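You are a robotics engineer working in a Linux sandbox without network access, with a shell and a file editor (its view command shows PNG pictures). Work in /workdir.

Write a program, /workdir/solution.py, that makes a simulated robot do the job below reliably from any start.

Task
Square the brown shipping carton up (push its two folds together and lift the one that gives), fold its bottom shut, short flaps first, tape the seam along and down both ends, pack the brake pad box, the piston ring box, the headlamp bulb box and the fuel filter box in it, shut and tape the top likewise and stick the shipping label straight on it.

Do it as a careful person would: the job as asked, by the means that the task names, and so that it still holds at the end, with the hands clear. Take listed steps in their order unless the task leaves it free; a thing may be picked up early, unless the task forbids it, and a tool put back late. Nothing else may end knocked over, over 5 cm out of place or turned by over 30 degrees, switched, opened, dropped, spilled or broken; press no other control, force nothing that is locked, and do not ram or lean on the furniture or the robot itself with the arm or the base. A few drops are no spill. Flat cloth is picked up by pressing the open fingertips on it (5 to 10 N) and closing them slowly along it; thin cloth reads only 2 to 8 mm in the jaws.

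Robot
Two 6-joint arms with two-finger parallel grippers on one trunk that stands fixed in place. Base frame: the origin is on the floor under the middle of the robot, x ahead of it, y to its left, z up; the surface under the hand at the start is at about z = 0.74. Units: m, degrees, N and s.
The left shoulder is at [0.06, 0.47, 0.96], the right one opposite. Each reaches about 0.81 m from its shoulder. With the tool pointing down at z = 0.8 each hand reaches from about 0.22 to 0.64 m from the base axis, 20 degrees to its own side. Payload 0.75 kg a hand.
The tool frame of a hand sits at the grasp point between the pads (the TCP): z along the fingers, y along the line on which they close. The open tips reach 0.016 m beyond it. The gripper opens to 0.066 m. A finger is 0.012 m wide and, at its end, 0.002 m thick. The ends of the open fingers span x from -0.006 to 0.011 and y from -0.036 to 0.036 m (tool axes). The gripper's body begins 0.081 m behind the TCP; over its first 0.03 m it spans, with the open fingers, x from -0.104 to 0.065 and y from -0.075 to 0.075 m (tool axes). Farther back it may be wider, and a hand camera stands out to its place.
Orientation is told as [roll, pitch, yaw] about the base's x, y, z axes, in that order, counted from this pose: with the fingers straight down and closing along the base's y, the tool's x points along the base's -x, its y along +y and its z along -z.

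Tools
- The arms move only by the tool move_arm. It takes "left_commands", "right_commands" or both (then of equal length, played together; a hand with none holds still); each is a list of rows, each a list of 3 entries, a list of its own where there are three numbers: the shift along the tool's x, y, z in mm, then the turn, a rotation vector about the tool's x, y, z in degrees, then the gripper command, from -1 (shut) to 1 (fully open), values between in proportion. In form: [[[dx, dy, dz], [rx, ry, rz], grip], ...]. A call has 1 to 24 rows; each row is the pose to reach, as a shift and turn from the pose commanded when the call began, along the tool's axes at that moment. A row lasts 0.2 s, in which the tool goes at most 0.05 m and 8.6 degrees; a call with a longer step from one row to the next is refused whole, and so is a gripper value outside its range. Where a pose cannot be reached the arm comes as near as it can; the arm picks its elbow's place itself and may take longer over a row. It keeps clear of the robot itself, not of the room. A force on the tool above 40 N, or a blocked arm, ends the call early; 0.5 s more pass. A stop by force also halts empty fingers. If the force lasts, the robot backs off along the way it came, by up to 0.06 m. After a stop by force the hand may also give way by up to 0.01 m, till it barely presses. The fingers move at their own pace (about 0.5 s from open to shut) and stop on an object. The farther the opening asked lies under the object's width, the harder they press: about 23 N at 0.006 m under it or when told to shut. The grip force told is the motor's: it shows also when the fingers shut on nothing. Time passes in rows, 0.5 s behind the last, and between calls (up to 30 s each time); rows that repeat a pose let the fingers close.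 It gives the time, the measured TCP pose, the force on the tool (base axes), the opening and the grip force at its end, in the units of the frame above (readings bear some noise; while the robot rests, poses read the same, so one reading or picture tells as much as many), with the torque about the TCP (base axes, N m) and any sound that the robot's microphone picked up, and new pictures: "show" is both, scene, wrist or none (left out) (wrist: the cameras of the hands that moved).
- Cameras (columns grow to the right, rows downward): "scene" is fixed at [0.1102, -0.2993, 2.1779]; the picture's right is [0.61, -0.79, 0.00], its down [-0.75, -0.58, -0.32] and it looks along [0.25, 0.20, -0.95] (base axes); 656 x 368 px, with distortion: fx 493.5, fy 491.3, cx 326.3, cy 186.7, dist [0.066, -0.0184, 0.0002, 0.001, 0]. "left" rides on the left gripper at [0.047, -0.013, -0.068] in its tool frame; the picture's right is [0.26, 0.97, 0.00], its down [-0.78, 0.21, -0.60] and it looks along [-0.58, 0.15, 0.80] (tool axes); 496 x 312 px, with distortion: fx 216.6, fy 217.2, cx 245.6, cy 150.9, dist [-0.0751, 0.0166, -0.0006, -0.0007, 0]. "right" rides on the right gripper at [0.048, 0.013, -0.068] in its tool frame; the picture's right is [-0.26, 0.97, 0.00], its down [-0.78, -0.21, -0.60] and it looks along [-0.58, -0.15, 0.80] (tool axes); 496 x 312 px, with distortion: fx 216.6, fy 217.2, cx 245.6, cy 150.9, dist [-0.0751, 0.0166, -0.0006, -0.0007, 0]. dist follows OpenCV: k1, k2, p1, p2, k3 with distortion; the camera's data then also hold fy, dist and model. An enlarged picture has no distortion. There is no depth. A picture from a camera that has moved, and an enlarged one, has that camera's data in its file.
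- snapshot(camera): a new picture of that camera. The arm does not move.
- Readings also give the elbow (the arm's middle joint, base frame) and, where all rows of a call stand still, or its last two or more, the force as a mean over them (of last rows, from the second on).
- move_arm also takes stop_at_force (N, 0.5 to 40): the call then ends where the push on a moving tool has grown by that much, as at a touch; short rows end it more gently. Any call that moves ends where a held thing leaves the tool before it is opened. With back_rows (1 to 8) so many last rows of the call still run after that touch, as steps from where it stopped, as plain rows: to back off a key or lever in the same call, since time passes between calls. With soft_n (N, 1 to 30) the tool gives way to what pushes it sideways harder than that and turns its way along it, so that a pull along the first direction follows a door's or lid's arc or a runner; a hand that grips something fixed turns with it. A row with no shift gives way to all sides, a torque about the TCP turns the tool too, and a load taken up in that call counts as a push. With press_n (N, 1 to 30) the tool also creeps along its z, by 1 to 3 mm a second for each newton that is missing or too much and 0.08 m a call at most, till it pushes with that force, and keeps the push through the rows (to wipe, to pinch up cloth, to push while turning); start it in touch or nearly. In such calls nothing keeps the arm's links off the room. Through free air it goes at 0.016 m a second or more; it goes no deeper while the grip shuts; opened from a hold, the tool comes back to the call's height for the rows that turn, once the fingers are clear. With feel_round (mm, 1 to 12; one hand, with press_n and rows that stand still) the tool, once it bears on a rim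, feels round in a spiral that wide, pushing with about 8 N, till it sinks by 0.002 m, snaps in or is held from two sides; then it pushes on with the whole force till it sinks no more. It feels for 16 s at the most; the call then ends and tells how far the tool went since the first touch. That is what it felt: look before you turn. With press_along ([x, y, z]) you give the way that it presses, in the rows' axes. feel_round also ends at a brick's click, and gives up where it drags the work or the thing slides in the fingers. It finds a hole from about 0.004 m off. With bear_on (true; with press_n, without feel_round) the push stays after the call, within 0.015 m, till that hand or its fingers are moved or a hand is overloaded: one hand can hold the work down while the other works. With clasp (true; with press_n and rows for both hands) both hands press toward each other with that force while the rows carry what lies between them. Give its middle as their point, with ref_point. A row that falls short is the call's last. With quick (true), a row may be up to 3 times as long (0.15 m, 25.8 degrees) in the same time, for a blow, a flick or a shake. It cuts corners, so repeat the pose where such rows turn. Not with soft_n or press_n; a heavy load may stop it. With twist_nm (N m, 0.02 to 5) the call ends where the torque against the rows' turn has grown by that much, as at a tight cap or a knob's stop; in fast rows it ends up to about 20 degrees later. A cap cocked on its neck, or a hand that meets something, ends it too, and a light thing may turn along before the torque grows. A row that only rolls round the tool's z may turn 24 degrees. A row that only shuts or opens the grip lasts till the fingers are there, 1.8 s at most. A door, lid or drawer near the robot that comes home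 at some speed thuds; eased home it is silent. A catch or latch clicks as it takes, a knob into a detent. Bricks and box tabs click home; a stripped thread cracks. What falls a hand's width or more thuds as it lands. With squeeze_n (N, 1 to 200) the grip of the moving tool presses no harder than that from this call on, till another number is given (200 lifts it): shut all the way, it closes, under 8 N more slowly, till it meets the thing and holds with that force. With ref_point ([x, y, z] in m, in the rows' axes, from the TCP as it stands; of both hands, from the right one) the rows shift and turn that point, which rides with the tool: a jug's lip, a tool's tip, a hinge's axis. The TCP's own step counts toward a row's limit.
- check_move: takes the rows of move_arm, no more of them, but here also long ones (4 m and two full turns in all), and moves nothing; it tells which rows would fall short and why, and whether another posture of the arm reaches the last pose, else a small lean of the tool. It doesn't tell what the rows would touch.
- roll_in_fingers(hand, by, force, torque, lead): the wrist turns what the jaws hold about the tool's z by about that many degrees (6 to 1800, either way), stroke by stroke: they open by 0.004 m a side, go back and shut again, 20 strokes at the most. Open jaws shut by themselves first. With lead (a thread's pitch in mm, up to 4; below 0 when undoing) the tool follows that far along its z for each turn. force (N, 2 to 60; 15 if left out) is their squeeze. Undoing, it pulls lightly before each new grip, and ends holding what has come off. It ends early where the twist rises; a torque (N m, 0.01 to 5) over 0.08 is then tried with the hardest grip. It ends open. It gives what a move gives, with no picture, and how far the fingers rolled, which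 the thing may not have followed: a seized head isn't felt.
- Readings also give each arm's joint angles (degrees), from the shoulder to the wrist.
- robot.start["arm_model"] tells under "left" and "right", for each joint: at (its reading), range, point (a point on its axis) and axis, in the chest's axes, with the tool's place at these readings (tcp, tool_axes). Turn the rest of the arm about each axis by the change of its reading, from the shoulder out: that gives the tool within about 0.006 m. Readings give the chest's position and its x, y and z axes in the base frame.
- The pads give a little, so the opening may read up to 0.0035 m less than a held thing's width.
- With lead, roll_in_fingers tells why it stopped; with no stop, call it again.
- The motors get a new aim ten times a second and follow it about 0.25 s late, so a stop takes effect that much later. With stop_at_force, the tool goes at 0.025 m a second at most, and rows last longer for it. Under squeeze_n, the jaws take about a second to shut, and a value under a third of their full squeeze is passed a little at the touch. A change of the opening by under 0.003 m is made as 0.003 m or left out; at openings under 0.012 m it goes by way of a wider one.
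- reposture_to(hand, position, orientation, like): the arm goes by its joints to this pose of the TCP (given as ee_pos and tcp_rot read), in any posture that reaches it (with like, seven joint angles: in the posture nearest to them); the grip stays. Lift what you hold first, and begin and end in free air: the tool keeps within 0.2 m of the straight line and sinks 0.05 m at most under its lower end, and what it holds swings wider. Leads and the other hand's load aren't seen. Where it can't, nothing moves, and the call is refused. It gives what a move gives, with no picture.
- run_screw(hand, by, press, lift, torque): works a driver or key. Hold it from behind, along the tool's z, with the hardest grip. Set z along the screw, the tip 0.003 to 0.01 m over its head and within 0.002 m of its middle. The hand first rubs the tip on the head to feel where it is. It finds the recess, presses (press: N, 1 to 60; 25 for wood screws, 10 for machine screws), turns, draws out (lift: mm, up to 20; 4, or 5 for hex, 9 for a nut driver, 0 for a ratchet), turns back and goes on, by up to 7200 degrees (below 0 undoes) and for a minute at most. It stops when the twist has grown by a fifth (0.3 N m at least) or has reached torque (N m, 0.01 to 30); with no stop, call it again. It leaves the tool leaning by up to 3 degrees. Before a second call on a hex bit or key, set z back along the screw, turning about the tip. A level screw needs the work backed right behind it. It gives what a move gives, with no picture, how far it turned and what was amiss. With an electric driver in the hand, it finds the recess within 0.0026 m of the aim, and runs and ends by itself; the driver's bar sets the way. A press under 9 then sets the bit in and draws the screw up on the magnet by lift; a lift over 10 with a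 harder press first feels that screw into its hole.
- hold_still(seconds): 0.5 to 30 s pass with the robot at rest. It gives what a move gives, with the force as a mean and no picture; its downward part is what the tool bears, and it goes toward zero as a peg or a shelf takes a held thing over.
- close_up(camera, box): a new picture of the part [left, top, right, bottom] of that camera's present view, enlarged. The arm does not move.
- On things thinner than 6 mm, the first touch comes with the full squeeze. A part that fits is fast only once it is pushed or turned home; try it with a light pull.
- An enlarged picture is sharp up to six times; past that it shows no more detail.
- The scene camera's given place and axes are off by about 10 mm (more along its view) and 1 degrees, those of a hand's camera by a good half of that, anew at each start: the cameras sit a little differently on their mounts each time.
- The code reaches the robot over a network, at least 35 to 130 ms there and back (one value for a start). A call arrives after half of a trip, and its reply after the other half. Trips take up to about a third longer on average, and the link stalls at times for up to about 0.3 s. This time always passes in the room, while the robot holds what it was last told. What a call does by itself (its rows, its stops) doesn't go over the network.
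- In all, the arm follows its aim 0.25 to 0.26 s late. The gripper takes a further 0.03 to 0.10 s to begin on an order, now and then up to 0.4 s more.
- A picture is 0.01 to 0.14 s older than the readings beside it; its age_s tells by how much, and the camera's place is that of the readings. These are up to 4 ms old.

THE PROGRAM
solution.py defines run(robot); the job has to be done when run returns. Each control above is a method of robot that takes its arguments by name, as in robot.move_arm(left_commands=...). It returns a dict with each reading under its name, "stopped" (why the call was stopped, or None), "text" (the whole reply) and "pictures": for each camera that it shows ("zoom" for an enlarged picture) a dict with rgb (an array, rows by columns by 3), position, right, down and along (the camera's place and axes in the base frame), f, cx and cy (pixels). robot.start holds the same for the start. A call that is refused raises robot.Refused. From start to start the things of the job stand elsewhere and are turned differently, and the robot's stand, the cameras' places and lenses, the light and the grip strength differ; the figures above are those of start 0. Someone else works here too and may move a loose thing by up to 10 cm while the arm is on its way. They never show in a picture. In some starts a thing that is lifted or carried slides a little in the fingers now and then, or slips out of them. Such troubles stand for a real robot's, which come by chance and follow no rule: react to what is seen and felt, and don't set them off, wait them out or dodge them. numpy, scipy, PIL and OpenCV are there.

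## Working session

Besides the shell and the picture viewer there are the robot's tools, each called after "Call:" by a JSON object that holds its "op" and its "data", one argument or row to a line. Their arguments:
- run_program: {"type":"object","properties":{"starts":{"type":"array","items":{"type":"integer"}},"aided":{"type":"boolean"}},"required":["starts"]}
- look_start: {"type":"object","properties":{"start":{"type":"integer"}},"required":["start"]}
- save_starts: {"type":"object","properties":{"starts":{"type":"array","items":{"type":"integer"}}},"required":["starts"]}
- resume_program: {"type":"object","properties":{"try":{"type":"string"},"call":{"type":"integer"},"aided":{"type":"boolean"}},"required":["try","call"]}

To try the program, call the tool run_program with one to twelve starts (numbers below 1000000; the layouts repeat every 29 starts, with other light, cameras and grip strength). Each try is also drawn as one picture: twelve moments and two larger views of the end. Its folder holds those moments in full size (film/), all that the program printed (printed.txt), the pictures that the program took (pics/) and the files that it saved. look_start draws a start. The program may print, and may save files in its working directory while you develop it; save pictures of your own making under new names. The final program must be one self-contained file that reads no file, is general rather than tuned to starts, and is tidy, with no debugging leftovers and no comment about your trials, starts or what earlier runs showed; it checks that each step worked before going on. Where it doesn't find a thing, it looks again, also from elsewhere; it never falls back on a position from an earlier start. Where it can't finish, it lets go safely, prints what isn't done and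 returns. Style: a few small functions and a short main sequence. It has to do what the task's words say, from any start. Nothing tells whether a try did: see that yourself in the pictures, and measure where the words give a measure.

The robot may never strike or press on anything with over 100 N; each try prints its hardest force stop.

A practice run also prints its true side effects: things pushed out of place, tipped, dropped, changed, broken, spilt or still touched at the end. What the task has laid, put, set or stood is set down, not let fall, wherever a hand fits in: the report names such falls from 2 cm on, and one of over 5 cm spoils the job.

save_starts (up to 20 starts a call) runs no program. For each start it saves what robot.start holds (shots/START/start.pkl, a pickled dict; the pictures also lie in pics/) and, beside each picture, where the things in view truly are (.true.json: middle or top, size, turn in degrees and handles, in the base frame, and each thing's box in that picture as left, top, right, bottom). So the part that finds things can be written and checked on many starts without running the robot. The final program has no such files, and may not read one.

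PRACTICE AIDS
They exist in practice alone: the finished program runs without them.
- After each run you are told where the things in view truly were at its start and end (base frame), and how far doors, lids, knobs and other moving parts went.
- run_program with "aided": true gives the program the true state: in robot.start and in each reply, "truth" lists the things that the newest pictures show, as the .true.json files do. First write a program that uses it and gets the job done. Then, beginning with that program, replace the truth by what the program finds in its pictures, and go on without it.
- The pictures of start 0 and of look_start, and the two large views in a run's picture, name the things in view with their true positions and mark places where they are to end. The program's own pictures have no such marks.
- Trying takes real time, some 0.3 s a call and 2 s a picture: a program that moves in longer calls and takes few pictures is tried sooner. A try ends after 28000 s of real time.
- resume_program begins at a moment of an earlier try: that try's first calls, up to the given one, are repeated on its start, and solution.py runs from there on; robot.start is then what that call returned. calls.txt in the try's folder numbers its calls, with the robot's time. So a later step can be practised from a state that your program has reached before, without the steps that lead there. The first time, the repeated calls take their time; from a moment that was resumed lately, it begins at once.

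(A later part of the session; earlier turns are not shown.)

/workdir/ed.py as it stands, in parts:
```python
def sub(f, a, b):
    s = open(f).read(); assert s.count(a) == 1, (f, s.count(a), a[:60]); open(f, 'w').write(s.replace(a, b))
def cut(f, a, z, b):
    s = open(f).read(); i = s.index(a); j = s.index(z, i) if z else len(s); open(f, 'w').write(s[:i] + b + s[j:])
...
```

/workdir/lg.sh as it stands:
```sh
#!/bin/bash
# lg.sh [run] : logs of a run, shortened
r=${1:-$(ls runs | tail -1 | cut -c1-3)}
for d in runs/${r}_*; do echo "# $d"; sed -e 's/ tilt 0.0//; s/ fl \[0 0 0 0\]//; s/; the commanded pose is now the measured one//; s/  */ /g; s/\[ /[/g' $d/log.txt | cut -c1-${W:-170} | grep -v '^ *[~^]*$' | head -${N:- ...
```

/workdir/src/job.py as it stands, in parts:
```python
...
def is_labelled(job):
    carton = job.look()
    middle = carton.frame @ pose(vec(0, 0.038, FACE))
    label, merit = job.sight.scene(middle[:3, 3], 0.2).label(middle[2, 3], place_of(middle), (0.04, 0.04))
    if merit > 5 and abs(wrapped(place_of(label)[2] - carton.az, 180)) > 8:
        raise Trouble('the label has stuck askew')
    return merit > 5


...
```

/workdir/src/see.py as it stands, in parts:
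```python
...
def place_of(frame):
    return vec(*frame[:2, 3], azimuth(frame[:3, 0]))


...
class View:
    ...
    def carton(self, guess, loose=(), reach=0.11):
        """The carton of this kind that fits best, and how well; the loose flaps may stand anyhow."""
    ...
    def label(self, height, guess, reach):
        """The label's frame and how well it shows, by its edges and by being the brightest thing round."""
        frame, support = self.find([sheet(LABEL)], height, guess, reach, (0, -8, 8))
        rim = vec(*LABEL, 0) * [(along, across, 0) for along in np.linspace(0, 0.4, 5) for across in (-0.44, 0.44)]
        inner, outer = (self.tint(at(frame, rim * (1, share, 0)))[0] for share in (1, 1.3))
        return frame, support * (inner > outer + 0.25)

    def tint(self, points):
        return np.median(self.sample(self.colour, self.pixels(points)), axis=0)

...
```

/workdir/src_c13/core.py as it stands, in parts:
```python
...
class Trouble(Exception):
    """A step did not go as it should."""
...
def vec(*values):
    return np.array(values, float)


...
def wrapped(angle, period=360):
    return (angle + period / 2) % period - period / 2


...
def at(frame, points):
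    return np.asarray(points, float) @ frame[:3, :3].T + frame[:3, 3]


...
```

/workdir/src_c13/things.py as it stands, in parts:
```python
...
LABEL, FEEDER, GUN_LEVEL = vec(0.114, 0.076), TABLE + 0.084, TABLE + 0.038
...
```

```bash
cd /workdir && cat src/dev.py b.py ctx.py ed.py
```

```text
# ================================================================ development shim (not in the final program)
import sys, pickle, base64, builtins, traceback, time
from PIL import Image
np.set_printoptions(precision=3, suppress=True, linewidth=220)
TRUTH, FRESH, DEV = {}, {}, dict(n=0, step='', shots=0)
def log(*a):
    with open('log.txt', 'a') as f: builtins.print(*a, file=f)
print = log

class Spy:
    """Wraps the robot: counts calls, keeps the truth, saves pictures."""
    def __init__(s, robot):
        s.robot, s.start, s.Refused = robot, dict(robot.start), robot.Refused; s.note(robot.start)
        if 'STATE' in globals(): s.start = {**s.hold_still(seconds=.5), 'pictures': {c: s.snapshot(camera=c)['pictures'][c] for c in (LEFT, RIGHT, SCENE)}}
    def note(s, r):
        if 'left_ee_pos' in r: DEV['last'] = {k: v for k, v in r.items() if k != 'pictures'}
        if r.get('truth') and r.get('pictures'):
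            FRESH.clear(); FRESH.update({t['name'].replace('brown shipping carton ', ''): t for t in r['truth']}); TRUTH.update(FRESH)
        return r
    def __getattr__(s, name):
        def f(**k):
            DEV['n'] += 1
            try: r = s.note(getattr(s.robot, name)(**k))
            except s.Refused as e: log('   REFUSED', DEV['n'], name, str(e)[:300]); raise
            extra = [l for l in r.get('text', '').split('\n') if not l.startswith(('left_', 'right_', 'chest', 'time_s', 'stops so', 'left joints allow', 'right joints allow')) and l.strip()]
            if extra and name not in ('snapshot', 'close_up') and not all(l.startswith('heard') for l in extra): log('   NOTE', DEV['n'], ' | '.join(extra)[:300])
            return r
        return f

def native():
    """Carton from the truth: frame (x to left wall, y to back wall, z to top), shear, flap angles."""
    s = TRUTH['left wall']['now']
    for k in ('back wall', 'right wall', 'left wall'):
        if k in FRESH: s = 180 - FRESH[k]['now'] if k == 'back wall' else FRESH[k]['now']
    e = vec(-np.cos(np.radians(s)), np.sin(np.radians(s)), 0); o = vec(e[1], -e[0], 0)
    mid = {'left': .12 * X + .002 * o, 'right': -.12 * X - .002 * o, 'back': .085 * e + .002 * Y, 'front': -.085 * e - .002 * Y}
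    A, B = [], []
    for src in (FRESH, TRUTH):
        for w, p in mid.items():
            if w + ' wall' in src: A.append(p); B.append(src[w + ' wall']['centre'])
            for end, sg in (('top', 1), ('bottom', -1)):
                if f'{w} {end} flap' in src: A.append(p + sg * Z * (.047 if w in ('left', 'right') else .051)); B.append(src[f'{w} {end} flap']['pivot'])
        if len(A) >= 3 and np.linalg.svd(np.array(A) - np.mean(A, 0))[1][1] > .02: break
    A, B = np.array(A), np.array(B); DEV['stale'] = src is TRUTH
    R = Rotation.align_vectors(B - B.mean(0), A - A.mean(0))[0].as_matrix()
    return pose(B.mean(0) - R @ A.mean(0), R), s

def true_carton(based, guess=None):
    N, s = native(); end = 'top' if based else 'bottom'
    lying = abs(N[2, 2]) < .7
    up = N[:3, 2] * (1 if based else -1)
    if not lying and up[2] < 0: end = 'bottom' if based else 'top'; up = -up
    sx = 1 if N[:3, 0] @ heading(60) > 0 else -1
    x = N[:3, 0] * sx; sy = 1 if np.cross(up, x) @ N[:3, 1] > 0 else -1
    names = ('right', 'left')[::sx] + ('front', 'back')[::sy]
    fl = tuple(TRUTH.get(f'{w} {end} flap', {}).get('now', 0) for w in names)
    DEV['flaps seen'] = np.array([f'{w} {end} flap' in FRESH for w in names])
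    if guess is not None and not lying: fl = tuple(f if f'{w} {end} flap' in FRESH else g for f, g, w in zip(fl, guess.flaps, names))
    DEV['tilt'] = round(np.degrees(np.arcsin(abs(N[2, 2])) if lying else np.arccos(min(1, abs(N[2, 2])))), 1); DEV['z'] = N[2, 3].round(3)
    return Carton(N[0, 3], N[1, 3], azimuth(x), s if sx * sy < 0 else 180 - s, lying, based and end == 'top', fl)

def true_gun(y=Y):
    if 'red tape gun' not in TRUTH:
        t = TRUTH['shipping label']; L = pose(vec(*t['centre'][:2], .778), turn(Z, t['yaw'] + 90)); return L @ pose(vec(-.155, -.164, 0) - GUN_HANDLE)
    t = TRUTH['red tape gun']; h = np.array(t['handles'][0]); d = unit(np.array(t['centre']) - h)
    z = unit(np.cross(d, y)); R = np.column_stack([d, np.cross(z, d), z]) @ turn(Z, -10.25)
    return pose(h - R @ GUN_HANDLE, R)

def show(c): return f'({c.x:.3f},{c.y:.3f}) az {c.az:.0f} sh {c.shear:.0f}{" lying" * bool(c.lying)}{" based" * bool(c.based)}' + (f' tilt {DEV.get("tilt")} z {DEV.get("z")}' if DEV.get('tilt', 0) > .5 else '') + (f' fl {np.round(c.flaps).astype(int)}' if max(abs(f - 90) for f in c.flaps) > 1.5 else '')

def inside_text(c):
    out = []
    for k in GOODS:
        if k in TRUTH and c.based:
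            p = at(inv(c.frame), TRUTH[k]['centre'])
            if abs(p[0]) < .15 and abs(p[1]) < .12: out.append(f'{k.split()[-2]}{"" if k in FRESH else "?"} {(p * 1000).round().astype(int)} y{wrapped(TRUTH[k]["yaw"] - c.az, 180):.0f}' + (f' t{TRUTH[k]["tilt"]}' if TRUTH[k]['tilt'] else ''))
    return ' '.join(out)

def changed(t):
    t = t.replace('?', '').replace('-0', '0'); same = t == DEV.get('inside'); DEV['inside'] = t; return '' if same else t

def keep(view, tag):
    DEV['view'] = view
    if SAVE: pickle.dump(dict(rgb=view.rgb.astype(np.uint8), view={k: view.__dict__[k] for k in ('focal', 'centre', 'frame', 'covered')}, truth=dict(TRUTH), fresh=dict(FRESH),
                              carton=DEV['job'].carton and vars(DEV['job'].carton), hands={h: DEV['job'].arms.pose(h) for h in SIDE}), open(f'{DEV["n"]:04d}_{DEV["step"]}_{tag}.pkl', 'wb'))
    return view
_scene, _wrist = Sight.scene, Sight.wrist
Sight.scene = lambda s, *a: keep(_scene(s, *a), 'scene')
Sight.wrist = lambda s, hand: keep(_wrist(s, hand), hand)
def refresh():
    if TRUTH: DEV['job'].arms.robot.snapshot(camera='scene')
    return bool(TRUTH)
def mm(v): return (np.array(v) * 1000).round().astype(int)
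def versus(c):
    if not refresh(): return ''
    t = true_carton(c.based, c); e = vec(1000 * (c.x - t.x), 1000 * (c.y - t.y), wrapped(c.az - t.az, 180), c.shear - t.shear, *np.subtract(c.flaps, t.flaps) * DEV['flaps seen'] * (not t.lying))
    if DEV['stale']: return ''
    if DEV['step'] == 'survey': return '' if 'looked' in DEV else str(e[:3].round())
    if 'gauge' not in DEV and (not c.lying or c.shear == FLAT): DEV['gauge'] = e[:2]; return f'gauge {e[:3].round()}'
    if c.lying != t.lying or c.based != t.based or DEV['tilt'] > 4 or (abs(e - np.r_[DEV.get('gauge', e[:2]), [0] * 6]) > (7, 7, 3, 7, 12, 12, 12, 12)).any(): return '!! TRUE ' + show(t)
    return ''
_first = first_found
def first_found(what, least, fits):
    ms = []
    def each():
        for f, m in fits: ms.append(round(m)); yield f, m
    try: f = _first(what, least, each())
    except Trouble: log(' ', DEV['n'], what, 'NOT FOUND', ms); raise
    if what == 'carton':
        DEV['tilt'] = 0; text = show(f); v = versus(f)
        key = vec(300 * f.x, 300 * f.y, f.az / 2, f.shear / 4, *np.divide(f.flaps, 5))
        if '!!' in v or 'gauge' in v or len(ms) > 1 or abs(key - DEV.get('looked', 999)).max() > 1.5: log(' ', DEV['n'], text, 'm', *ms, v); DEV['looked'] = key
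    else:
        t = TRUTH and (true_gun() if what == 'tape gun' else true_label() if what == 'label' else what in TRUTH and pose(TRUTH[what]['centre'], turn(Z, TRUTH[what]['yaw'] + 90 * (what == 'spares board'))))
        o = GUN_HANDLE * (what == 'tape gun')
        if DEV['step'] == 'survey' or len(ms) > 1 or norm(at(f, o) - DEV.get(what, 9)) > .008 or not isinstance(t, np.ndarray) or norm((at(f, o) - at(t, o))[:2] - DEV.get('gauge', 0) / 1000) > .006: log(' ', DEV['n'], what, mm(at(f, o))[:2], f'{azimuth(f[:3, 0]):.0f} m', *ms, *(['err', mm(at(f, o) - at(t, o)), round(wrapped(azimuth(f[:3, 0]) - azimuth(t[:3, 0]), 180))] if isinstance(t, np.ndarray) else []))
        DEV[what] = at(f, o)
    return f
def true_label(): t = TRUTH['shipping label']; return pose(t['centre'], turn(Z, t['yaw'] + 90))
_is_square = is_square
def is_square(job):
    r = _is_square(job)
    if job.carton.shear > 12: DEV['tilt'] = 0; log('   wrist', show(job.carton), versus(job.carton))
    return r
_take_hold = take_hold
def take_hold(job, *a):
    e = ''
    if refresh() and 'red tape gun' in FRESH:
        H = job.arms.pose(LEFT); T = true_gun(-H[:3, 1]); e = mm(T[:3, :3].T @ ((H @ inv(GUN_HELD) - T)[:3, 3] - (*DEV.get('gauge', vec(0, 0)) / 1000, 0)))
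    aside, force = _take_hold(job, *a); DEV['held'] = DEV.get('held', '') + f' {e}{"" if not aside.any() else " ASIDE%+d" % (1000 * aside @ job.carton.frame[:3, 1])} f{force}'
    return aside, force
_lay = lay_tape
def lay_tape(job):
    DEV['held'] = ''
    try: _lay(job)
    finally: log('   held', DEV['held'])
_sealed, _shows = is_sealed, shows_tape
def shows_tape(spots, *views): DEV['tape'].append(np.round([100 * max(v.contrast(p) for v in views) for p in spots]).astype(int)); return _shows(spots, *views)
def is_sealed(job):
    DEV['tape'] = []; r = _sealed(job)
    if DEV['tape']: log('   tape' if r else '   BARE tape', *DEV['tape'])
    return r
_labelled = is_labelled
def is_labelled(job):
    r = _labelled(job)
    if refresh(): log('   labelled', r, label_extra(job.arms, true_carton(True)))
    return r
def named(f):
    def g(job, *a):
        before, DEV['step'] = DEV['step'], f.__name__
        try: return f(job, *a)
        finally: DEV['step'] = before
    return g
shut_and_hold, take_gun, lay_tape, put_gun_back, is_sealed, take_label = map(named, (shut_and_hold, take_gun, lay_tape, put_gun_back, is_sealed, take_label))
def see(job, tag, size=.2, up=.06):
    if 'DRY' not in globals(): Image.fromarray(_scene(job.sight, job.carton.level[:3, 3] + up * Z, size).rgb.astype(np.uint8)).save(f'{DEV["n"]:04d}_{DEV["step"]}_{tag}.png')

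def probe(arms, tag=''):
    job = DEV['job']
    if 'DRY' in globals(): return
    arms.robot.snapshot(camera='scene'); c = true_carton(job.carton.based); S = inv(c.level); r = arms.reading
    hands = [f'{h[0].upper()} {(at(S, arms.pose(h)[:3, 3]) * 1000).round().astype(int)} F{(S[:3, :3] @ r[h + "_ft_force"]).round().astype(int)} g{arms.opening(h) * 1000:.0f}' for h in SIDE]
    now = show(c); same = now == DEV.get('shown'); DEV['shown'] = now
    hands = [t for h, t in zip(SIDE, hands) if DEV.get(h) is None or norm(DEV[h] - arms.pose(h)[:3, 3]) > .002]; DEV.update({h: arms.pose(h)[:3, 3] for h in SIDE})
    if DEV['step'] == 'lay_tape': hands = []
    log(' ', DEV['n'], tag, *hands, '' if same else now, changed(inside_text(c)) if DEV['step'] == 'pack' else '', *([DEV['extra'](arms, c)] if DEV.get('extra') else []))

def gun_extra(arms, c):
    if arms.opening(LEFT) > .05 or arms.opening(LEFT) < .01 or 'red tape gun' not in FRESH: return ''
    G = inv(c.frame) @ true_gun(-arms.pose(LEFT)[:3, 1]); x = G[:3, 0]; H = inv(true_gun(-arms.pose(LEFT)[:3, 1])) @ arms.pose(LEFT)
    h = ' '.join(l[7:] for l in arms.reading['text'].splitlines() if l.startswith('heard'))
    E = at(inv(c.frame) @ arms.pose(LEFT), arms.tool[LEFT])
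    return f'GUN {(G[:3, 3] * 1000).round().astype(int)} est {(E * 1000).round().astype(int)} lean {np.degrees(np.arctan2(-x[0], -x[2])):.0f} side {np.degrees(np.arcsin(-x[1])):.0f} piv {np.degrees(np.arctan2(H[0, 2], -H[2, 2])):.0f} tw {np.degrees(np.arcsin(H[1, 2])):.0f} F{(c.frame[:3, :3].T @ arms.reading["left_ft_force"]).round().astype(int)} d{(arms.aimed_joints(LEFT) - arms.joints(LEFT)).round().astype(int)} {h}'
def label_extra(arms, c):
    l = FRESH.get('shipping label')
    return l and f"LABEL {(at(inv(c.frame), l['centre']) * 1000).round().astype(int)} yaw {wrapped(l['yaw'] + 90 - c.az, 180):.0f} tilt {l['tilt']}"
DEV['extra'] = lambda arms, c: (label_extra if 'label' in DEV['step'] else gun_extra)(arms, c)

_play = Arms.play
def play(s, rows, **o):
    if DEV['step'] not in VERBOSE or 'DRY' in globals(): return _play(s, rows, **o)
    n = len(next(iter(rows.values())))
    for k in range(0, n, CHUNK):
        try: _play(s, {h: f[k:k + CHUNK] for h, f in rows.items()}, **o)
        finally:
            if not DEV.get('quiet'): probe(s)
Arms.play = play
_reach = Arms.reach
def reach(s, *a, **k):
    DEV['quiet'] = True
    try: _reach(s, *a, **k)
    finally: DEV['quiet'] = False
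    if DEV['step'] in VERBOSE: probe(s, 'reached')
Arms.reach = reach
_swing = Arms.swing
def swing(s, *a, **k):
    DEV['quiet'] = True
    try: _swing(s, *a, **k)
    finally: DEV['quiet'] = False
Arms.swing = swing

def run(robot):
    robot = Spy(robot); job = DEV['job'] = Job(robot); first = 0
    if 'STATE' in globals():
        st = min(pickle.loads(base64.b64decode(STATE)), key=lambda s: sum(norm(s['q'][h] - s['arms']['offsets'][h] - job.arms.joints(h)) for h in SIDE)); first = st['k']; DEV['n'] += st['n']; globals()['LAST'] = st['last']
        job.__dict__.update(st['job']); job.arms.__dict__.update(st['arms']); TRUTH.update({**st['truth'], **TRUTH})
        if job.carton: job.carton = Carton(**job.carton); job.expect()
        job.bare = []; job.sight.__dict__.update(st['sight']); st['gauge'] is None or DEV.update(gauge=st['gauge'])
    for k, step in list(enumerate([s for _, s in STEPS] + [None]))[first:]:
        j = {a: b for a, b in job.__dict__.items() if a not in ('arms', 'sight', 'bare')}
        if job.carton: j['carton'] = dict(job.carton.__dict__)
        with open('state.pkl', 'ab') as f: pickle.dump(dict(k=k, n=DEV['n'], gauge=DEV.get('gauge'), job=j, truth=dict(TRUTH), q={h: job.arms.joints(h) for h in SIDE}, arms={a: b for a, b in job.arms.__dict__.items() if a not in ('robot', 'reading')}, sight={a: b for a, b in job.sight.__dict__.items() if a not in ('robot', 'arms', 'whole')}), f)
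        if step is None or k > LAST: break
        DEV['step'] = step.__name__; log(f'== {k} {step.__name__} {DEV["n"]} t={job.arms.reading["time_s"]:.0f}')
        try: step(job)
        except Exception: log(traceback.format_exc()[-400:] if not isinstance(sys.exc_info()[1], Trouble) else f'FAILED {sys.exc_info()[1]}'); break
        if step is pack and refresh(): log('  ', inside_text(true_carton(True)))
        if k == 0: log('   offsets', *(job.arms.offsets[h].round(1) for h in SIDE))
    log('== end call', DEV['n'], 't', job.arms.reading['time_s'])
#!/usr/bin/env python3
"""Builds solution.py for development: b.py [-r RUN:START:STEP[:LAST],...] [-l LAST] [-v step,step] [-c CHUNK] [-s] [-x extra.py]"""
import argparse, glob, pickle, base64, os
a = argparse.ArgumentParser(); a.add_argument('-r'); a.add_argument('-l', type=int, default=99); a.add_argument('-v', default='none'); a.add_argument('-c', type=int, default=24)
a.add_argument('-s', action='store_true'); a.add_argument('-p', action='store_true'); a.add_argument('-x'); a.add_argument('-o', default='solution.py'); a = a.parse_args()
R = lambda f: open('/workdir/src/' + f).read() if os.path.exists('/workdir/src/' + f) else ''
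head = f'\nVERBOSE, CHUNK, LAST, SAVE, USE_TRUTH = {a.v.split(",")!r}, {a.c}, {a.l}, {a.s}, {not a.p}\n'
if a.r:
    states = []
    for spec in a.r.split(','):
        n, st, k, *last = spec.split(':'); d = glob.glob(f"/workdir/runs/{int(n):03d}_start{st}")[0]; f = open(d + '/state.pkl', 'rb'); got = None
        while True:
            try: s = pickle.load(f)
            except EOFError: break
            if s['k'] == int(k): got = s
        got['last'] = int(last[0]) if last else int(k); states.append(got); print('resume', os.path.basename(d), 'call', got['n'])
    head += 'STATE = ' + repr(base64.b64encode(pickle.dumps(states))) + '\n'
open('/workdir/' + a.o, 'w').write(R('core.py') + R('things.py') + R('see.py') + R('job.py') + head + R('dev.py') + (open(a.x).read() if a.x else ''))
import pickle, glob, sys, time, os, json
import numpy as np
np.set_printoptions(precision=3, suppress=True, linewidth=220)
R_ = lambda f: open('/workdir/src/' + f).read()
VERBOSE, CHUNK, LAST, SAVE, USE_TRUTH = [], 24, 99, False, True
exec(R_('core.py') + R_('things.py') + R_('see.py') + R_('job.py') + R_('dev.py').replace('print = log', ''))
cv2.setNumThreads(1)
from sheet import sheet as montage
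def set_truth(truth, fresh=None):
    TRUTH.clear(); TRUTH.update(truth); FRESH.clear(); FRESH.update(truth if fresh is None else fresh)
def given(p): return pose(p['position'], np.column_stack([p[w] for w in ('right', 'down', 'along')]))
def draw(view, faces, im=None, col=(0, 255, 0), k=1):
    if im is None: im = cv2.resize(view.rgb.clip(0, 255).astype(np.uint8), None, fx=k, fy=k, interpolation=cv2.INTER_CUBIC)
    w = view.outline(faces)[0]
    for p in view.pixels(w @ np.reshape(faces, (-1, 3))):
        if abs(p).max() < 5000: cv2.circle(im, tuple(((p + .5) * k - .5).round().astype(int).tolist()), 1, col, -1)
    return im
def delta(p): return pose(p[:3], cv2.Rodrigues(np.radians(p[3:6]))[0])
def world():
    faces = carton_faces(replace(true_carton(False), shear=FLAT), vec(0,0,2))
    for k in GOODS:
        if k in TRUTH: faces += list(at(pose(TRUTH[k]["centre"], turn(Z, TRUTH[k]["yaw"])), block(GOODS[k])))
    if 'shipping label' in TRUTH: faces += [sheet(LABEL, true_label())]
    return np.array(faces)
def start_truth(s):
    T = json.load(open(glob.glob(f'shots/{s}/pics/*scene*.true.json')[0])); T = T if isinstance(T, list) else T.get('things', T)
    set_truth({t['name'].replace('brown shipping carton ', ''): t for t in T}); return pickle.load(open(f'shots/{s}/start.pkl', 'rb'))
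def cover(v, last):
    for hand in SIDE:
        c, r = arm_balls(hand, np.delete(last[hand + '_joint angles'], 2).astype(float))
        for p, a in zip(v.pixels(c), r * v.focal[0] / norm(c - v.eye, axis=1)): cv2.circle(v.covered, p.round().astype(int).tolist(), int(a), 1, -1)
def scene_fix(v, faces):
    """Transform that takes the given scene camera to the true one."""
    pivot = vec(.45, 0, .75)
    def move(p): return pose(pivot) @ delta(p) @ pose(-pivot)
    shape = lambda p: at(move(p), faces)
    best = []
    for seed in range(6):
        p = (seed > 0) * np.random.default_rng(seed).normal(size=6) * vec(.015, .015, .003, .2, .2, .5)
        p = v.improve(shape, p, vec(.02, .02, .01, .3, .3, 1), COARSE, count=600)
        p = v.refine(shape, p, (.008, .008, .012, .4, .4, .8), count=400, cost=lambda p: ((p[..., 3:5] / .5) ** 2).sum(-1) * .5); best.append((v.support(shape(p)), p))
    return inv(move(max(best, key=lambda b: b[0])[1]))
exec(os.environ.get('SET', ''))
def saved(f):
    d = pickle.load(open(f, 'rb')); v = View.__new__(View); v.__dict__.update(d['view']); v.rgb = d['rgb'].astype(np.float32); set_truth(d['truth'], d['fresh'])
    d['carton'] = d['carton'] and Carton(**d['carton']); return v, d
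def nearest(spec):
    run, n = spec.split('/'); return max((f for f in glob.glob(f'runs/{run}/0*.pkl') + glob.glob(f'runs/{run}/1*.pkl') if int(os.path.basename(f)[:4]) <= int(n)))
def sub(f, a, b):
    s = open(f).read(); assert s.count(a) == 1, (f, s.count(a), a[:60]); open(f, 'w').write(s.replace(a, b))
def cut(f, a, z, b):
    s = open(f).read(); i = s.index(a); j = s.index(z, i) if z else len(s); open(f, 'w').write(s[:i] + b + s[j:])
C, J, S, T, D = ('/workdir/src/' + n + '.py' for n in ('core', 'job', 'see', 'things', 'dev'))
```

```bash
cd /workdir; ls runs | tail -20; cat t15.py; cat t16.py | head -40
```

```text
141_start44
142_start44
143_start28
144_start44
145_start44
146_start34
147_start44
148_start25
149_start56
150_start56
151_start34
151_start56
151_start58
151_start59
151_start62
151_start68
151_start71
151_start73
151_start80
151_start86
exec(open('ctx.py').read())
ims = []; names = []
for f in sys.argv[1:]:
    f = nearest(f); v, d = saved(f); im = v.rgb.astype(np.uint8).copy(); im[cv2.Canny(v.covered * 255, 50, 100) > 0] = (255, 0, 255); ims.append(im); names.append(f[9:-4])
montage(ims, 3, 'v/a.png', (496, 312), names)
exec(open('ctx.py').read())
ims = []
for s in (34, 58, 59, 68, 73, 80):
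    fs = sorted(glob.glob(f'runs/151_start{s}/*put_label_on_scene.pkl'), key=lambda f: int(os.path.basename(f)[:4]))
    for f in fs[1::2]:
        v, d = saved(f); c = d['carton']; middle = c.frame @ pose(vec(0, .038, FACE)); F, m = v.label(middle[2, 3], place_of(middle), (.04, .04))
        sides = [v.tint(at(F, vec(*LABEL, 0) * [(a, s_ * k, 0) for a in np.linspace(-.4, .4, 9)])) for k in (.44, .6) for s_ in (-1, 1)]
        print(s, round(m), round(v.support([sheet(LABEL, F)])), *np.round(sides, 2), v.tint(c.point(0, 0, FACE) + np.outer(np.linspace(-.05, .05, 9), c.frame[:3, 0]) - .05 * c.frame[:3, 1]).round(2))
        if s in (59, 58, 73, 80): ims.append(draw(v, [sheet(LABEL, F)]))
    for f in sorted(glob.glob(f'runs/151_start{s}/*take_label_*.pkl')):
        v, d = saved(f); F, m = v.label(FEEDER, place_of(true_label()), (.04, .04))
        print('   feeder', f[-9:-4], round(m), mm(F[:2, 3] - true_label()[:2, 3]), *np.round([v.tint(at(F, vec(*LABEL, 0) * [(a, s_ * k, 0) for a in np.linspace(-.4, .4, 9)])) for k in (.44, .6) for s_ in (-1, 1)], 2))
montage(ims[:6], 3, 'v/a.png', (400, 260), [''] * 6)
```

```bash
cd /workdir && export OMP_NUM_THREADS=1 && cp -r src src_c14 && python3 - <<'E'
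from ed import *
cut(S, "        rim = vec(*LABEL, 0)", "    def tint(", '''        rims = vec(*LABEL, 0) * [[(along, across, 0) for along in np.linspace(0, 0.4, 5)] for across in (-0.44, 0.44)]
        inner, outer = min(self.tint(at(frame, rim))[0] for rim in rims), self.tint(at(frame, np.vstack(rims) * (1, 1.3, 0)))[0]
        return frame, support * (inner > outer + 0.25)

''')
sub(J, "    if merit > 5 and abs(wrapped(place_of(label)[2] - carton.az, 180)) > 8:\n        raise Trouble('the label has stuck askew')\n    return merit > 5", "    if merit > 13 and abs(wrapped(place_of(label)[2] - carton.az, 180)) > 8:\n        raise Trouble('the label has stuck askew')\n    return merit > 13")
E
python3 t16.py
```

```text
34 0 11 [5.38 0.13 0.11] [5.01 0.2  0.32] [5.03 0.2  0.31] [4.98 0.2  0.32] [5.04 0.19 0.31]
34 30 29 [ 5.57 -0.01  0.  ] [ 5.56 -0.    0.  ] [5.24 0.19 0.17] [4.93 0.2  0.3 ] [5.05 0.19 0.31]
   feeder scene 31 [ 3 -1] [5.43 0.02 0.03] [5.33 0.02 0.04] [ 4.3  -0.04 -0.05] [ 4.21 -0.03 -0.03]
   feeder _left 14 [2 4] [5.46 0.05 0.06] [5.41 0.05 0.07] [ 4.36  0.   -0.01] [ 4.29 -0.   -0.01]
58 0 9 [5.29 0.18 0.2 ] [5.   0.22 0.38] [5.03 0.22 0.38] [4.99 0.23 0.38] [5.05 0.21 0.37]
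58 30 29 [5.55 0.   0.04] [5.54 0.01 0.05] [5.12 0.26 0.32] [4.84 0.21 0.32] [5.04 0.21 0.38]
   feeder scene 28 [-2 -4] [5.28 0.05 0.1 ] [5.21 0.05 0.1 ] [4.02 0.01 0.02] [ 4.1  -0.    0.02]
   feeder _left 15 [0 0] [5.55 0.03 0.07] [5.48 0.03 0.08] [ 4.45 -0.    0.01] [ 4.36 -0.02  0.01]
59 0 8 [4.9  0.37 0.64] [4.99 0.21 0.36] [5.02 0.21 0.36] [4.97 0.21 0.36] [5.04 0.21 0.36]
68 0 7 [4.97 0.39 0.52] [4.92 0.27 0.37] [4.97 0.39 0.52] [4.18 0.24 0.29] [5.05 0.26 0.39]
68 32 29 [5.58 0.01 0.05] [5.57 0.01 0.06] [5.11 0.33 0.36] [4.95 0.26 0.38] [5.01 0.26 0.39]
   feeder scene 30 [-4  2] [5.38 0.09 0.11] [5.31 0.09 0.11] [4.26 0.04 0.02] [4.18 0.04 0.03]
   feeder _left 11 [-2  3] [5.41 0.05 0.08] [5.37 0.05 0.09] [4.35 0.   0.01] [4.26 0.   0.02]
73 0 8 [5.01 0.18 0.34] [4.5  0.15 0.22] [4.88 0.36 0.62] [4.6  0.2  0.38] [5.05 0.18 0.34]
73 29 23 [ 5.57 -0.03  0.01] [ 5.56 -0.03  0.02] [5.01 0.29 0.45] [4.97 0.18 0.34] [5.04 0.18 0.34]
   feeder scene 27 [-3 -1] [5.27 0.02 0.07] [5.27 0.02 0.06] [ 4.08 -0.03 -0.02] [ 4.17 -0.04 -0.01]
   feeder _left 17 [-4  6] [5.44 0.05 0.1 ] [5.41 0.04 0.09] [4.33 0.   0.02] [ 4.29 -0.    0.02]
80 0 7 [5.12 0.22 0.38] [4.4  0.16 0.22] [5.52 0.06 0.14] [4.58 0.16 0.23] [5.16 0.21 0.37]
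80 28 28 [5.59 0.   0.  ] [ 5.59 -0.    0.  ] [5.42 0.16 0.19] [4.3  0.18 0.26] [5.13 0.21 0.38]
   feeder scene 31 [-7  2] [5.49 0.03 0.09] [5.37 0.04 0.09] [ 4.4  -0.02  0.01] [ 4.3  -0.01  0.02]
   feeder _left 10 [-7 -1] [5.36 0.04 0.06] [5.32 0.05 0.07] [4.3  0.01 0.  ] [4.24 0.01 0.02]
```

```bash
cd /workdir && ./b.py -r 151:56:9 -v pack -c 8 -s && grep -n "== 9" -A32 runs/151_start56/log.txt | cut -c1-220
```

```text
resume 151_start56 call 585
38:== 9 pack 585 t=1014
39-  595 brake pad box [ 504 -209] 141 m 8 err [-7 -7  0] -1
40-  622 brake pad box [464  21] 51 m 6 err [-2 -6  1] -2
41-  633 piston ring box [ 446 -291] 148 m 9 err [-9 -6  0] -1
42-  639 piston ring box [ 455 -275] 148 m 5 err [ 0 10  0] -1
43-  643 piston ring box [ 448 -291] 148 m 5 err [-7 -6  0] -1
44-  648 piston ring box [ 448 -285] 148 m 6 err [-7  0  0] -1
45-  669 piston ring box [396  73] 47 m 6 err [-4 -6  2] -2
46-  680 headlamp bulb box [ 626 -296] 145 m 8 err [-9 -9  0] -2
47-   NOTE 713 the right forearm leant on something, up to 11 N | stopped in row 1 (right hand): the force on the tool passed its limit at 40 N (the readings are from after the stop); the commanded pose is now the measur
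48-Trouble in trying to pack the headlamp bulb box: stopped in row 1 (right hand): the force on the tool passed its limit at 40 N (the readings are from after the stop); the commanded pose is now the measured one
49-  719 (0.377,0.069) az 58 sh 92 based fl [  4  -1 -24 -24] m 44 
50-  735 headlamp bulb box [436  30] 57 m 0 7 err [  4  -2 -27] -1
51-  746 fuel filter box [ 569 -378] 143 m 10 err [-9 -8  0] -1
52-  754 fuel filter box [ 569 -377] 143 m 7 err [-9 -7  0] -1
53-  778 fuel filter box [371  67] 153 m 7 err [-10 -11  17] 3
54-   pad [  9 -59 -32] y0 t3 ring [  3  -5 -37] y0 t3 bulb [ -8 -66   2] y0 t3 filter [ 4  2 -3] y-88 t9
55-== 10 fold_short_flaps 779 t=1278
56-  806 (0.428,0.051) az 49 sh 92 based fl [  3  -1 -25 -26] m 44 
57-  832 (0.429,0.053) az 49 sh 92 based fl [ 64  -1 -25 -26] m 51 
58-  859 (0.432,0.056) az 50 sh 92 based fl [ 64  66 -25 -26] m 52 
59-   NOTE 882 stopped in row 3 (right hand): the force on the tool passed its limit at 44 N (the readings are from after the stop); the commanded pose is now the measured one
60-   NOTE 883 stopped in row 16 (right hand): the force on the tool passed its limit at 40 N (the readings are from after the stop); the commanded pose is now the measured one
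61-Trouble in trying to fold the short flaps: stopped in row 16 (right hand): the force on the tool passed its limit at 40 N (the readings are from after the stop); the commanded pose is now the measured one
62-  891 (0.431,0.057) az 50 sh 92 based fl [ 64  90 -25 -25] m 48 
63-   NOTE 908 stopped in row 3 (right hand): the force on the tool passed its limit at 47 N (the readings are from after the stop); the commanded pose is now the measured one
64-   NOTE 909 stopped in row 17 (right hand): the force on the tool passed its limit at 40 N (the readings are from after the stop); the commanded pose is now the measured one
65-Trouble in trying to fold the short flaps: stopped in row 17 (right hand): the force on the tool passed its limit at 40 N (the readings are from after the stop); the commanded pose is now the measured one
66-   NOTE 934 stopped in row 3 (right hand): the force on the tool passed its limit at 48 N (the readings are from after the stop); the commanded pose is now the measured one
67-   NOTE 935 stopped in row 16 (right hand): the force on the tool passed its limit at 40 N (the readings are from after the stop); the commanded pose is now the measured one
68-Trouble in trying to fold the short flaps: stopped in row 16 (right hand): the force on the tool passed its limit at 40 N (the readings are from after the stop); the commanded pose is now the measured one
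69-   NOTE 959 stopped in row 3 (right hand): the force on the tool passed its limit at 47 N (the readings are from after the stop); the commanded pose is now the measured one
70-   NOTE 960 stopped in row 17 (right hand): the force on the tool passed its limit at 42 N (the readings are from after the stop); the commanded pose is now the measured one
```

Call:
{"op": "resume_program", "data": {
  "try": "151_start56",
  "call": 585,
  "aided": true
}}

```text
start 56: the program ran to its end; ended at 1298 s after 292 calls; force stops 0; side effects: none; picture: runs/152_start56/film.png
truly, at the start (base frame, m): brake pad box middle [0.511, -0.202, 0.764], turned -38.0 degrees; brown shipping carton inside top [0.438, 0.194, 0.828], turned -90.0 degrees; piston ring box middle [0.455, -0.285, 0.76], turned -31.0 degrees; headlamp bulb box middle [0.635, -0.287, 0.769], turned -33.0 degrees; fuel filter box middle [0.578, -0.37, 0.768], turned -36.0 degrees; shipping label middle [0.605, 0.572, 0.824], turned -90.0 degrees; brown shipping carton left bottom flap middle [0.392, 0.23, 0.749], turned to 0.0 degrees (shut 90.0, open 0.0); brown shipping carton front bottom flap middle [0.388, 0.195, 0.742], turned to 0.0 degrees (shut 90.0, open 0.0); brown shipping carton left wall middle [0.482, 0.229, 0.749], turned to 2.0 degrees (shut 90.0, open 0.0); brown shipping carton back bottom flap middle [0.387, 0.025, 0.752], turned to 0.0 degrees (shut 90.0, open 0.0); brown shipping carton back wall middle [0.481, 0.024, 0.752], turned to 178.0 degrees (shut 90.0, open 0.0); brown shipping carton left top flap middle [0.572, 0.229, 0.749], turned to 0.0 degrees (shut 90.0, open 0.0); brown shipping carton front top flap middle [0.576, 0.194, 0.742], turned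 to 0.0 degrees (shut 90.0, open 0.0); red tape gun middle [0.543, 0.426, 0.778], turned 0.0 degrees; spares board middle [0.553, -0.292, 0.75], turned -124.0 degrees; brown shipping carton back top flap middle [0.575, 0.024, 0.752], turned to 0.0 degrees (shut 90.0, open 0.0)
truly, at the end (base frame, m): brown shipping carton middle [0.437, 0.032, 0.792], turned -123.0 degrees; brake pad box middle [0.417, 0.053, 0.761], turned 57.0 degrees; brown shipping carton inside top [0.364, 0.079, 0.748], turned -123.0 degrees; piston ring box middle [0.368, 0.076, 0.756], turned 57.0 degrees; headlamp bulb box middle [0.415, 0.038, 0.795], turned 57.0 degrees; fuel filter box middle [0.36, 0.081, 0.789], turned -32.0 degrees; shipping label middle [0.605, 0.572, 0.824], turned -90.0 degrees; brown shipping carton right top flap middle [0.297, -0.025, 0.883], turned to 1.1 degrees (shut 90.0, open 0.0); brown shipping carton back top flap middle [0.274, 0.131, 0.883], turned to -23.5 degrees (shut 90.0, open 0.0); brown shipping carton front top flap middle [0.453, 0.022, 0.882], turned to -26.1 degrees (shut 90.0, open 0.0); brown shipping carton right wall middle [0.296, -0.025, 0.793], turned to 87.8 degrees (shut 90.0, open 0.0); brown shipping carton left top flap middle [0.429, 0.179, 0.883], turned to 0.0 degrees (shut 90.0, open 0.0); brown shipping carton back wall middle [0.288, 0.121, 0.793], turned to 92.2 degrees (shut 90.0, open 0.0); brown shipping carton right bottom flap middle [0.318, 0.012, 0.746], turned to 89.7 degrees (shut 90.0, open 0.0); brown shipping carton back bottom flap middle [0.324, 0.098, 0.742], turned to 89.9 degrees (shut 90.0, open 0.0); brown shipping carton front bottom flap middle [0.401, 0.056, 0.742], turned to 89.9 degrees (shut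 90.0, open 0.0)
truly, parts that move: brown shipping carton left bottom flap turns from 90 (shut) to 0 (open) degrees: 0 at the start, 0 to 152.1 on the way, 89.7 at the end; brown shipping carton front bottom flap turns from 90 (shut) to 0 (open) degrees: 0 at the start, -46.2 to 90.3 on the way, 89.9 at the end; brown shipping carton left wall turns from 90 (shut) to 0 (open) degrees: 2 at the start, 2 to 134.2 on the way, 87.8 at the end; brown shipping carton back bottom flap turns from 90 (shut) to 0 (open) degrees: 0 at the start, -44.1 to 90.3 on the way, 89.9 at the end; brown shipping carton back wall turns from 90 (shut) to 0 (open) degrees: 178 at the start, 45.8 to 178 on the way, 92.2 at the end; brown shipping carton left top flap turns from 90 (shut) to 0 (open) degrees: 0 at the start, -0.1 to 0 on the way, 0 at the end; brown shipping carton front top flap turns from 90 (shut) to 0 (open) degrees: 0 at the start, -44.7 to 4.1 on the way, -26.1 at the end; brown shipping carton back top flap turns from 90 (shut) to 0 (open) degrees: 0 at the start, -45.7 to 1.6 on the way, -23.5 at the end
```

```bash
cd /workdir && N=150 W=210 ./lg.sh 152
```

```text
# runs/152_start56
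== 9 pack 589 t=1017
 591 (0.427,0.049) az 49 sh 92 based fl [3 -1 -24 -25] m 53 
 593 L [14 214 394] F[0 -1 -2] g40 R [-63 -268 135] F[-11 7 -2] g66 (0.430,0.054) az 50 sh 92 based fl [1 0 -23 -24] 
 597 R [-252 -245 208] F[7 -4 1] g66 
 600 
 603 R [-192 -193 107] F[-2 0 2] g66 (0.430,0.054) az 49 sh 92 based fl [1 0 -23 -24] 
 604 brake pad box [504 -210] 142 m 8 err [-7 -8 0] 0
 606 
 613 reached R [-154 -228 8] F[-7 2 0] g66 (0.430,0.054) az 50 sh 92 based fl [1 0 -23 -24] 
 615 
 619 reached R [-152 -228 -7] F[-7 1 2] g66 
 621 R [-149 -229 -29] F[-1 0 3] g66 
 624 reached R [-150 -230 -30] F[3 0 2] g66 
 626 
 628 R [-156 -228 48] F[2 0 -5] g51 
 636 reached R [-1 -46 -10] F[-13 -2 0] g51 (0.424,0.054) az 48 sh 92 based fl [1 0 -22 -24] pad [3 -44 -10] y2 t14 
 638 R [1 -44 -22] F[1 1 2] g51 (0.425,0.053) az 48 sh 92 based tilt 0.8 z 0.794 fl [1 0 -22 -24] pad [5 -42 -22] y2 t14 
 640 R [1 -40 -24] F[-2 0 2] g66 (0.427,0.050) az 49 sh 92 based fl [1 0 -22 -24] pad [5 -43 -31] y3 
 642 R [13 -41 146] F[2 1 -3] g66 
 644 R [17 -40 172] F[2 0 -4] g66 
 649 R [-31 -309 168] F[-11 4 -2] g66 
 653 R [-80 -15 186] F[-3 0 0] g66 
 654 brake pad box [461 19] 51 m 6 err [-2 -6 1] -1
 659 R [-109 -244 183] F[-10 4 -3] g66 
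 663 R [-243 -245 208] F[8 -4 1] g66 
 666 
 669 R [-284 -204 102] F[6 -3 -1] g66 
 670 piston ring box [447 -291] 148 m 9 err [-8 -6 0] -1
 672 
 679 reached R [-245 -240 0] F[-6 2 1] g66 
 681 
 684 reached R [-242 -240 -14] F[-1 0 2] g66 
 686 R [-240 -241 -37] F[2 0 2] g66 
 689 reached R [-243 -240 -40] F[2 -1 1] g66 
 691 
 693 R [-249 -239 47] F[0 0 -5] g53 
 700 reached R [-6 40 -20] F[-13 -1 0] g53 pad [5 -43 -31] y3 ring [0 38 -14] y0 t14 
 702 R [-4 39 -33] F[-2 0 3] g53 pad [5 -43 -31] y3 ring [1 37 -28] y-1 t14 
 704 pad [5 -43 -31] y3 ring [0 39 -35] y-1 
 706 R [8 40 141] F[2 0 -3] g66 
 708 R [11 39 171] F[16 1 1] g66 
 713 R [-4 -233 166] F[-9 3 -2] g66 pad [5 -43 -31] y3 ring [1 39 -35] y-1 
 717 R [-88 52 183] F[-6 -2 -1] g66 pad [5 -43 -31] y3 ring [0 39 -35] y-1 
 718 piston ring box [395 72] 47 m 7 err [-3 -4 1] -1
 724 R [-186 -158 492] F[1 -1 -3] g66 pad [5 -44 -31] y3 ring [0 39 -35] y-1 
 728 R [-245 -244 218] F[1 -1 3] g66 pad [5 -43 -31] y3 ring [0 39 -35] y-1 
 731 
 734 R [-163 -335 102] F[-9 4 0] g66 
 735 headlamp bulb box [628 -296] 145 m 9 err [-7 -9 0] -2
 737 
 743 reached R [-7 -2 -7] F[1 1 3] g0 
 747 reached R [-6 -2 -38] F[-12 -1 0] g0 
 749 pad [6 -49 -31] y7 ring [2 48 -36] y-3 t3 
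 751 pad [6 -54 -31] y7 ring [3 52 -36] y-4 t3 
 753 (0.424,0.046) az 49 sh 92 based fl [1 0 -22 -24] pad [9 -59 -31] y0 ring [7 58 -36] y0 t3 
 755 pad [9 -58 -32] y0 t3 ring [7 58 -36] y0 t3 
 757 R [14 1 140] F[6 1 -2] g20 
 759 R [14 1 143] F[5 1 -1] g66 
 767 reached R [-125 -378 19] F[-10 6 -1] g66 (0.424,0.045) az 49 sh 92 based fl [1 0 -22 -24] 
 769 
 770 headlamp bulb box [630 -298] 146 m 6 err [-5 -11 0] -1
 775 reached R [-127 -381 4] F[-8 4 -1] g66 
 777 R [-123 -382 -12] F[2 -1 3] g66 
 780 reached R [-127 -380 -23] F[3 -2 0] g66 
 782 
 784 R [-129 -379 56] F[1 0 -3] g38 
 793 reached R [1 -46 -24] F[14 4 15] g37 (0.394,0.078) az 46 sh 92 lying based tilt 36.3 z 0.841 fl [1 0 -26 -24] pad [10 54 -10] y-1 t54 ring [3 14 26] y-3 t54 bulb [3 27 -45] y1 t1 
 NOTE 794 the right forearm leant on something, up to 4 N
 795 R [1 -44 -27] F[-4 3 28] g37 (0.395,0.077) az 46 sh 92 lying based tilt 35.3 z 0.841 fl [1 0 -26 -24] pad [10 54 -9] y-1 t55 ring [2 13 26] y-3 t55 bulb [3 28 -43] y1 t1 
 NOTE 796 right hand out of reach, approached as far as the arm can: row 1 (row 1: the arm can't take that pose from this posture; short by 0.0 m and 6.0 degrees) | the right forearm leant on something, up to 4
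 797 R [1 -55 -24] F[2 0 0] g54 (0.386,0.086) az 46 sh 92 lying based tilt 42.7 z 0.839 fl [1 0 -26 -24] pad [10 54 -18] y-1 t47 ring [3 18 23] y-3 t47 bulb [4 24 -48] y-1 t9 
 NOTE 798 the right forearm leant on something, up to 4 N
 799 R [-14 -75 134] F[4 0 -2] g54 (0.362,0.077) az 57 sh 92 based fl [1 0 -26 -24] pad [10 -59 -32] y0 t3 ring [2 -5 -37] y0 t3 bulb [-4 -65 2] y0 t3 
 801 R [-12 -75 162] F[1 0 -4] g54 
 806 (0.360,0.072) az 57 sh 92 based fl [4 -1 -27 -25] m 42 
 808 R [-81 -321 156] F[-10 4 -2] g66 
 812 R [-71 -36 184] F[-5 0 0] g66 (0.363,0.077) az 57 sh 92 based fl [1 0 -26 -24] 
 813 headlamp bulb box [425 43] 56 m 7 err [10 5 -27] -1
 818 R [-116 -261 180] F[-7 4 -2] g66 (0.362,0.077) az 57 sh 92 based fl [1 0 -26 -24] 
 822 R [-263 -276 209] F[7 -4 1] g66 
 825 
 828 R [-289 -371 107] F[0 -1 3] g66 pad [10 -59 -32] y0 t3 ring [3 -5 -37] y0 t3 bulb [-4 -65 2] y0 t3 
 829 fuel filter box [569 -378] 143 m 10 err [-9 -8 0] -1
 831 
 837 reached R [-269 -421 16] F[-6 6 0] g66 (0.363,0.077) az 57 sh 92 based fl [1 0 -26 -24] pad [10 -59 -32] y0 t3 ring [2 -5 -37] y0 t3 bulb [-4 -65 2] y0 t3 
 839 
 843 reached R [-269 -423 -1] F[2 -1 3] g66 
 845 R [-269 -422 -24] F[0 1 3] g66 
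 847 reached 
 849 
 851 R [-272 -419 56] F[1 -1 -5] g37 
 860 reached R [-6 0 26] F[-9 0 -2] g37 pad [10 -59 -32] y0 t3 ring [2 -5 -37] y0 t3 bulb [-4 -65 2] y0 t3 filter [0 2 24] y-90 t10 
 862 R [-4 -1 20] F[-2 0 2] g37 pad [10 -59 -32] y0 t3 ring [2 -5 -37] y0 t3 bulb [-4 -65 2] y0 t3 filter [2 1 17] y-89 t10 
 864 pad [10 -59 -32] y0 t3 ring [2 -5 -37] y0 t3 bulb [-4 -65 2] y0 t3 filter [2 4 -4] y-89 t9 
 866 R [11 -1 178] F[3 2 -4] g52 pad [10 -59 -32] y0 t3 ring [2 -5 -37] y0 t3 bulb [-4 -65 2] y0 t3 filter [2 5 -4] y-89 t9 
 871 R [-28 -263 173] F[-12 4 -3] g66 (0.362,0.077) az 57 sh 92 based fl [1 0 -26 -24] pad [10 -59 -32] y0 t3 ring [2 -5 -37] y0 t3 bulb [-4 -65 2] y0 t3 filter [2 4 -4] y-89 t9 
 875 R [-85 23 207] F[4 1 -1] g66 (0.363,0.077) az 57 sh 92 based fl [1 0 -26 -24] 
 876 fuel filter box [353 71] 152 m 6 err [-7 -10 18] 4
 pad [10 -59 -32] y0 t3 ring [2 -5 -37] y0 t3 bulb [-4 -65 2] y0 t3 filter [2 4 -4] y-89 t9
== end call 877 t 1296.1
```

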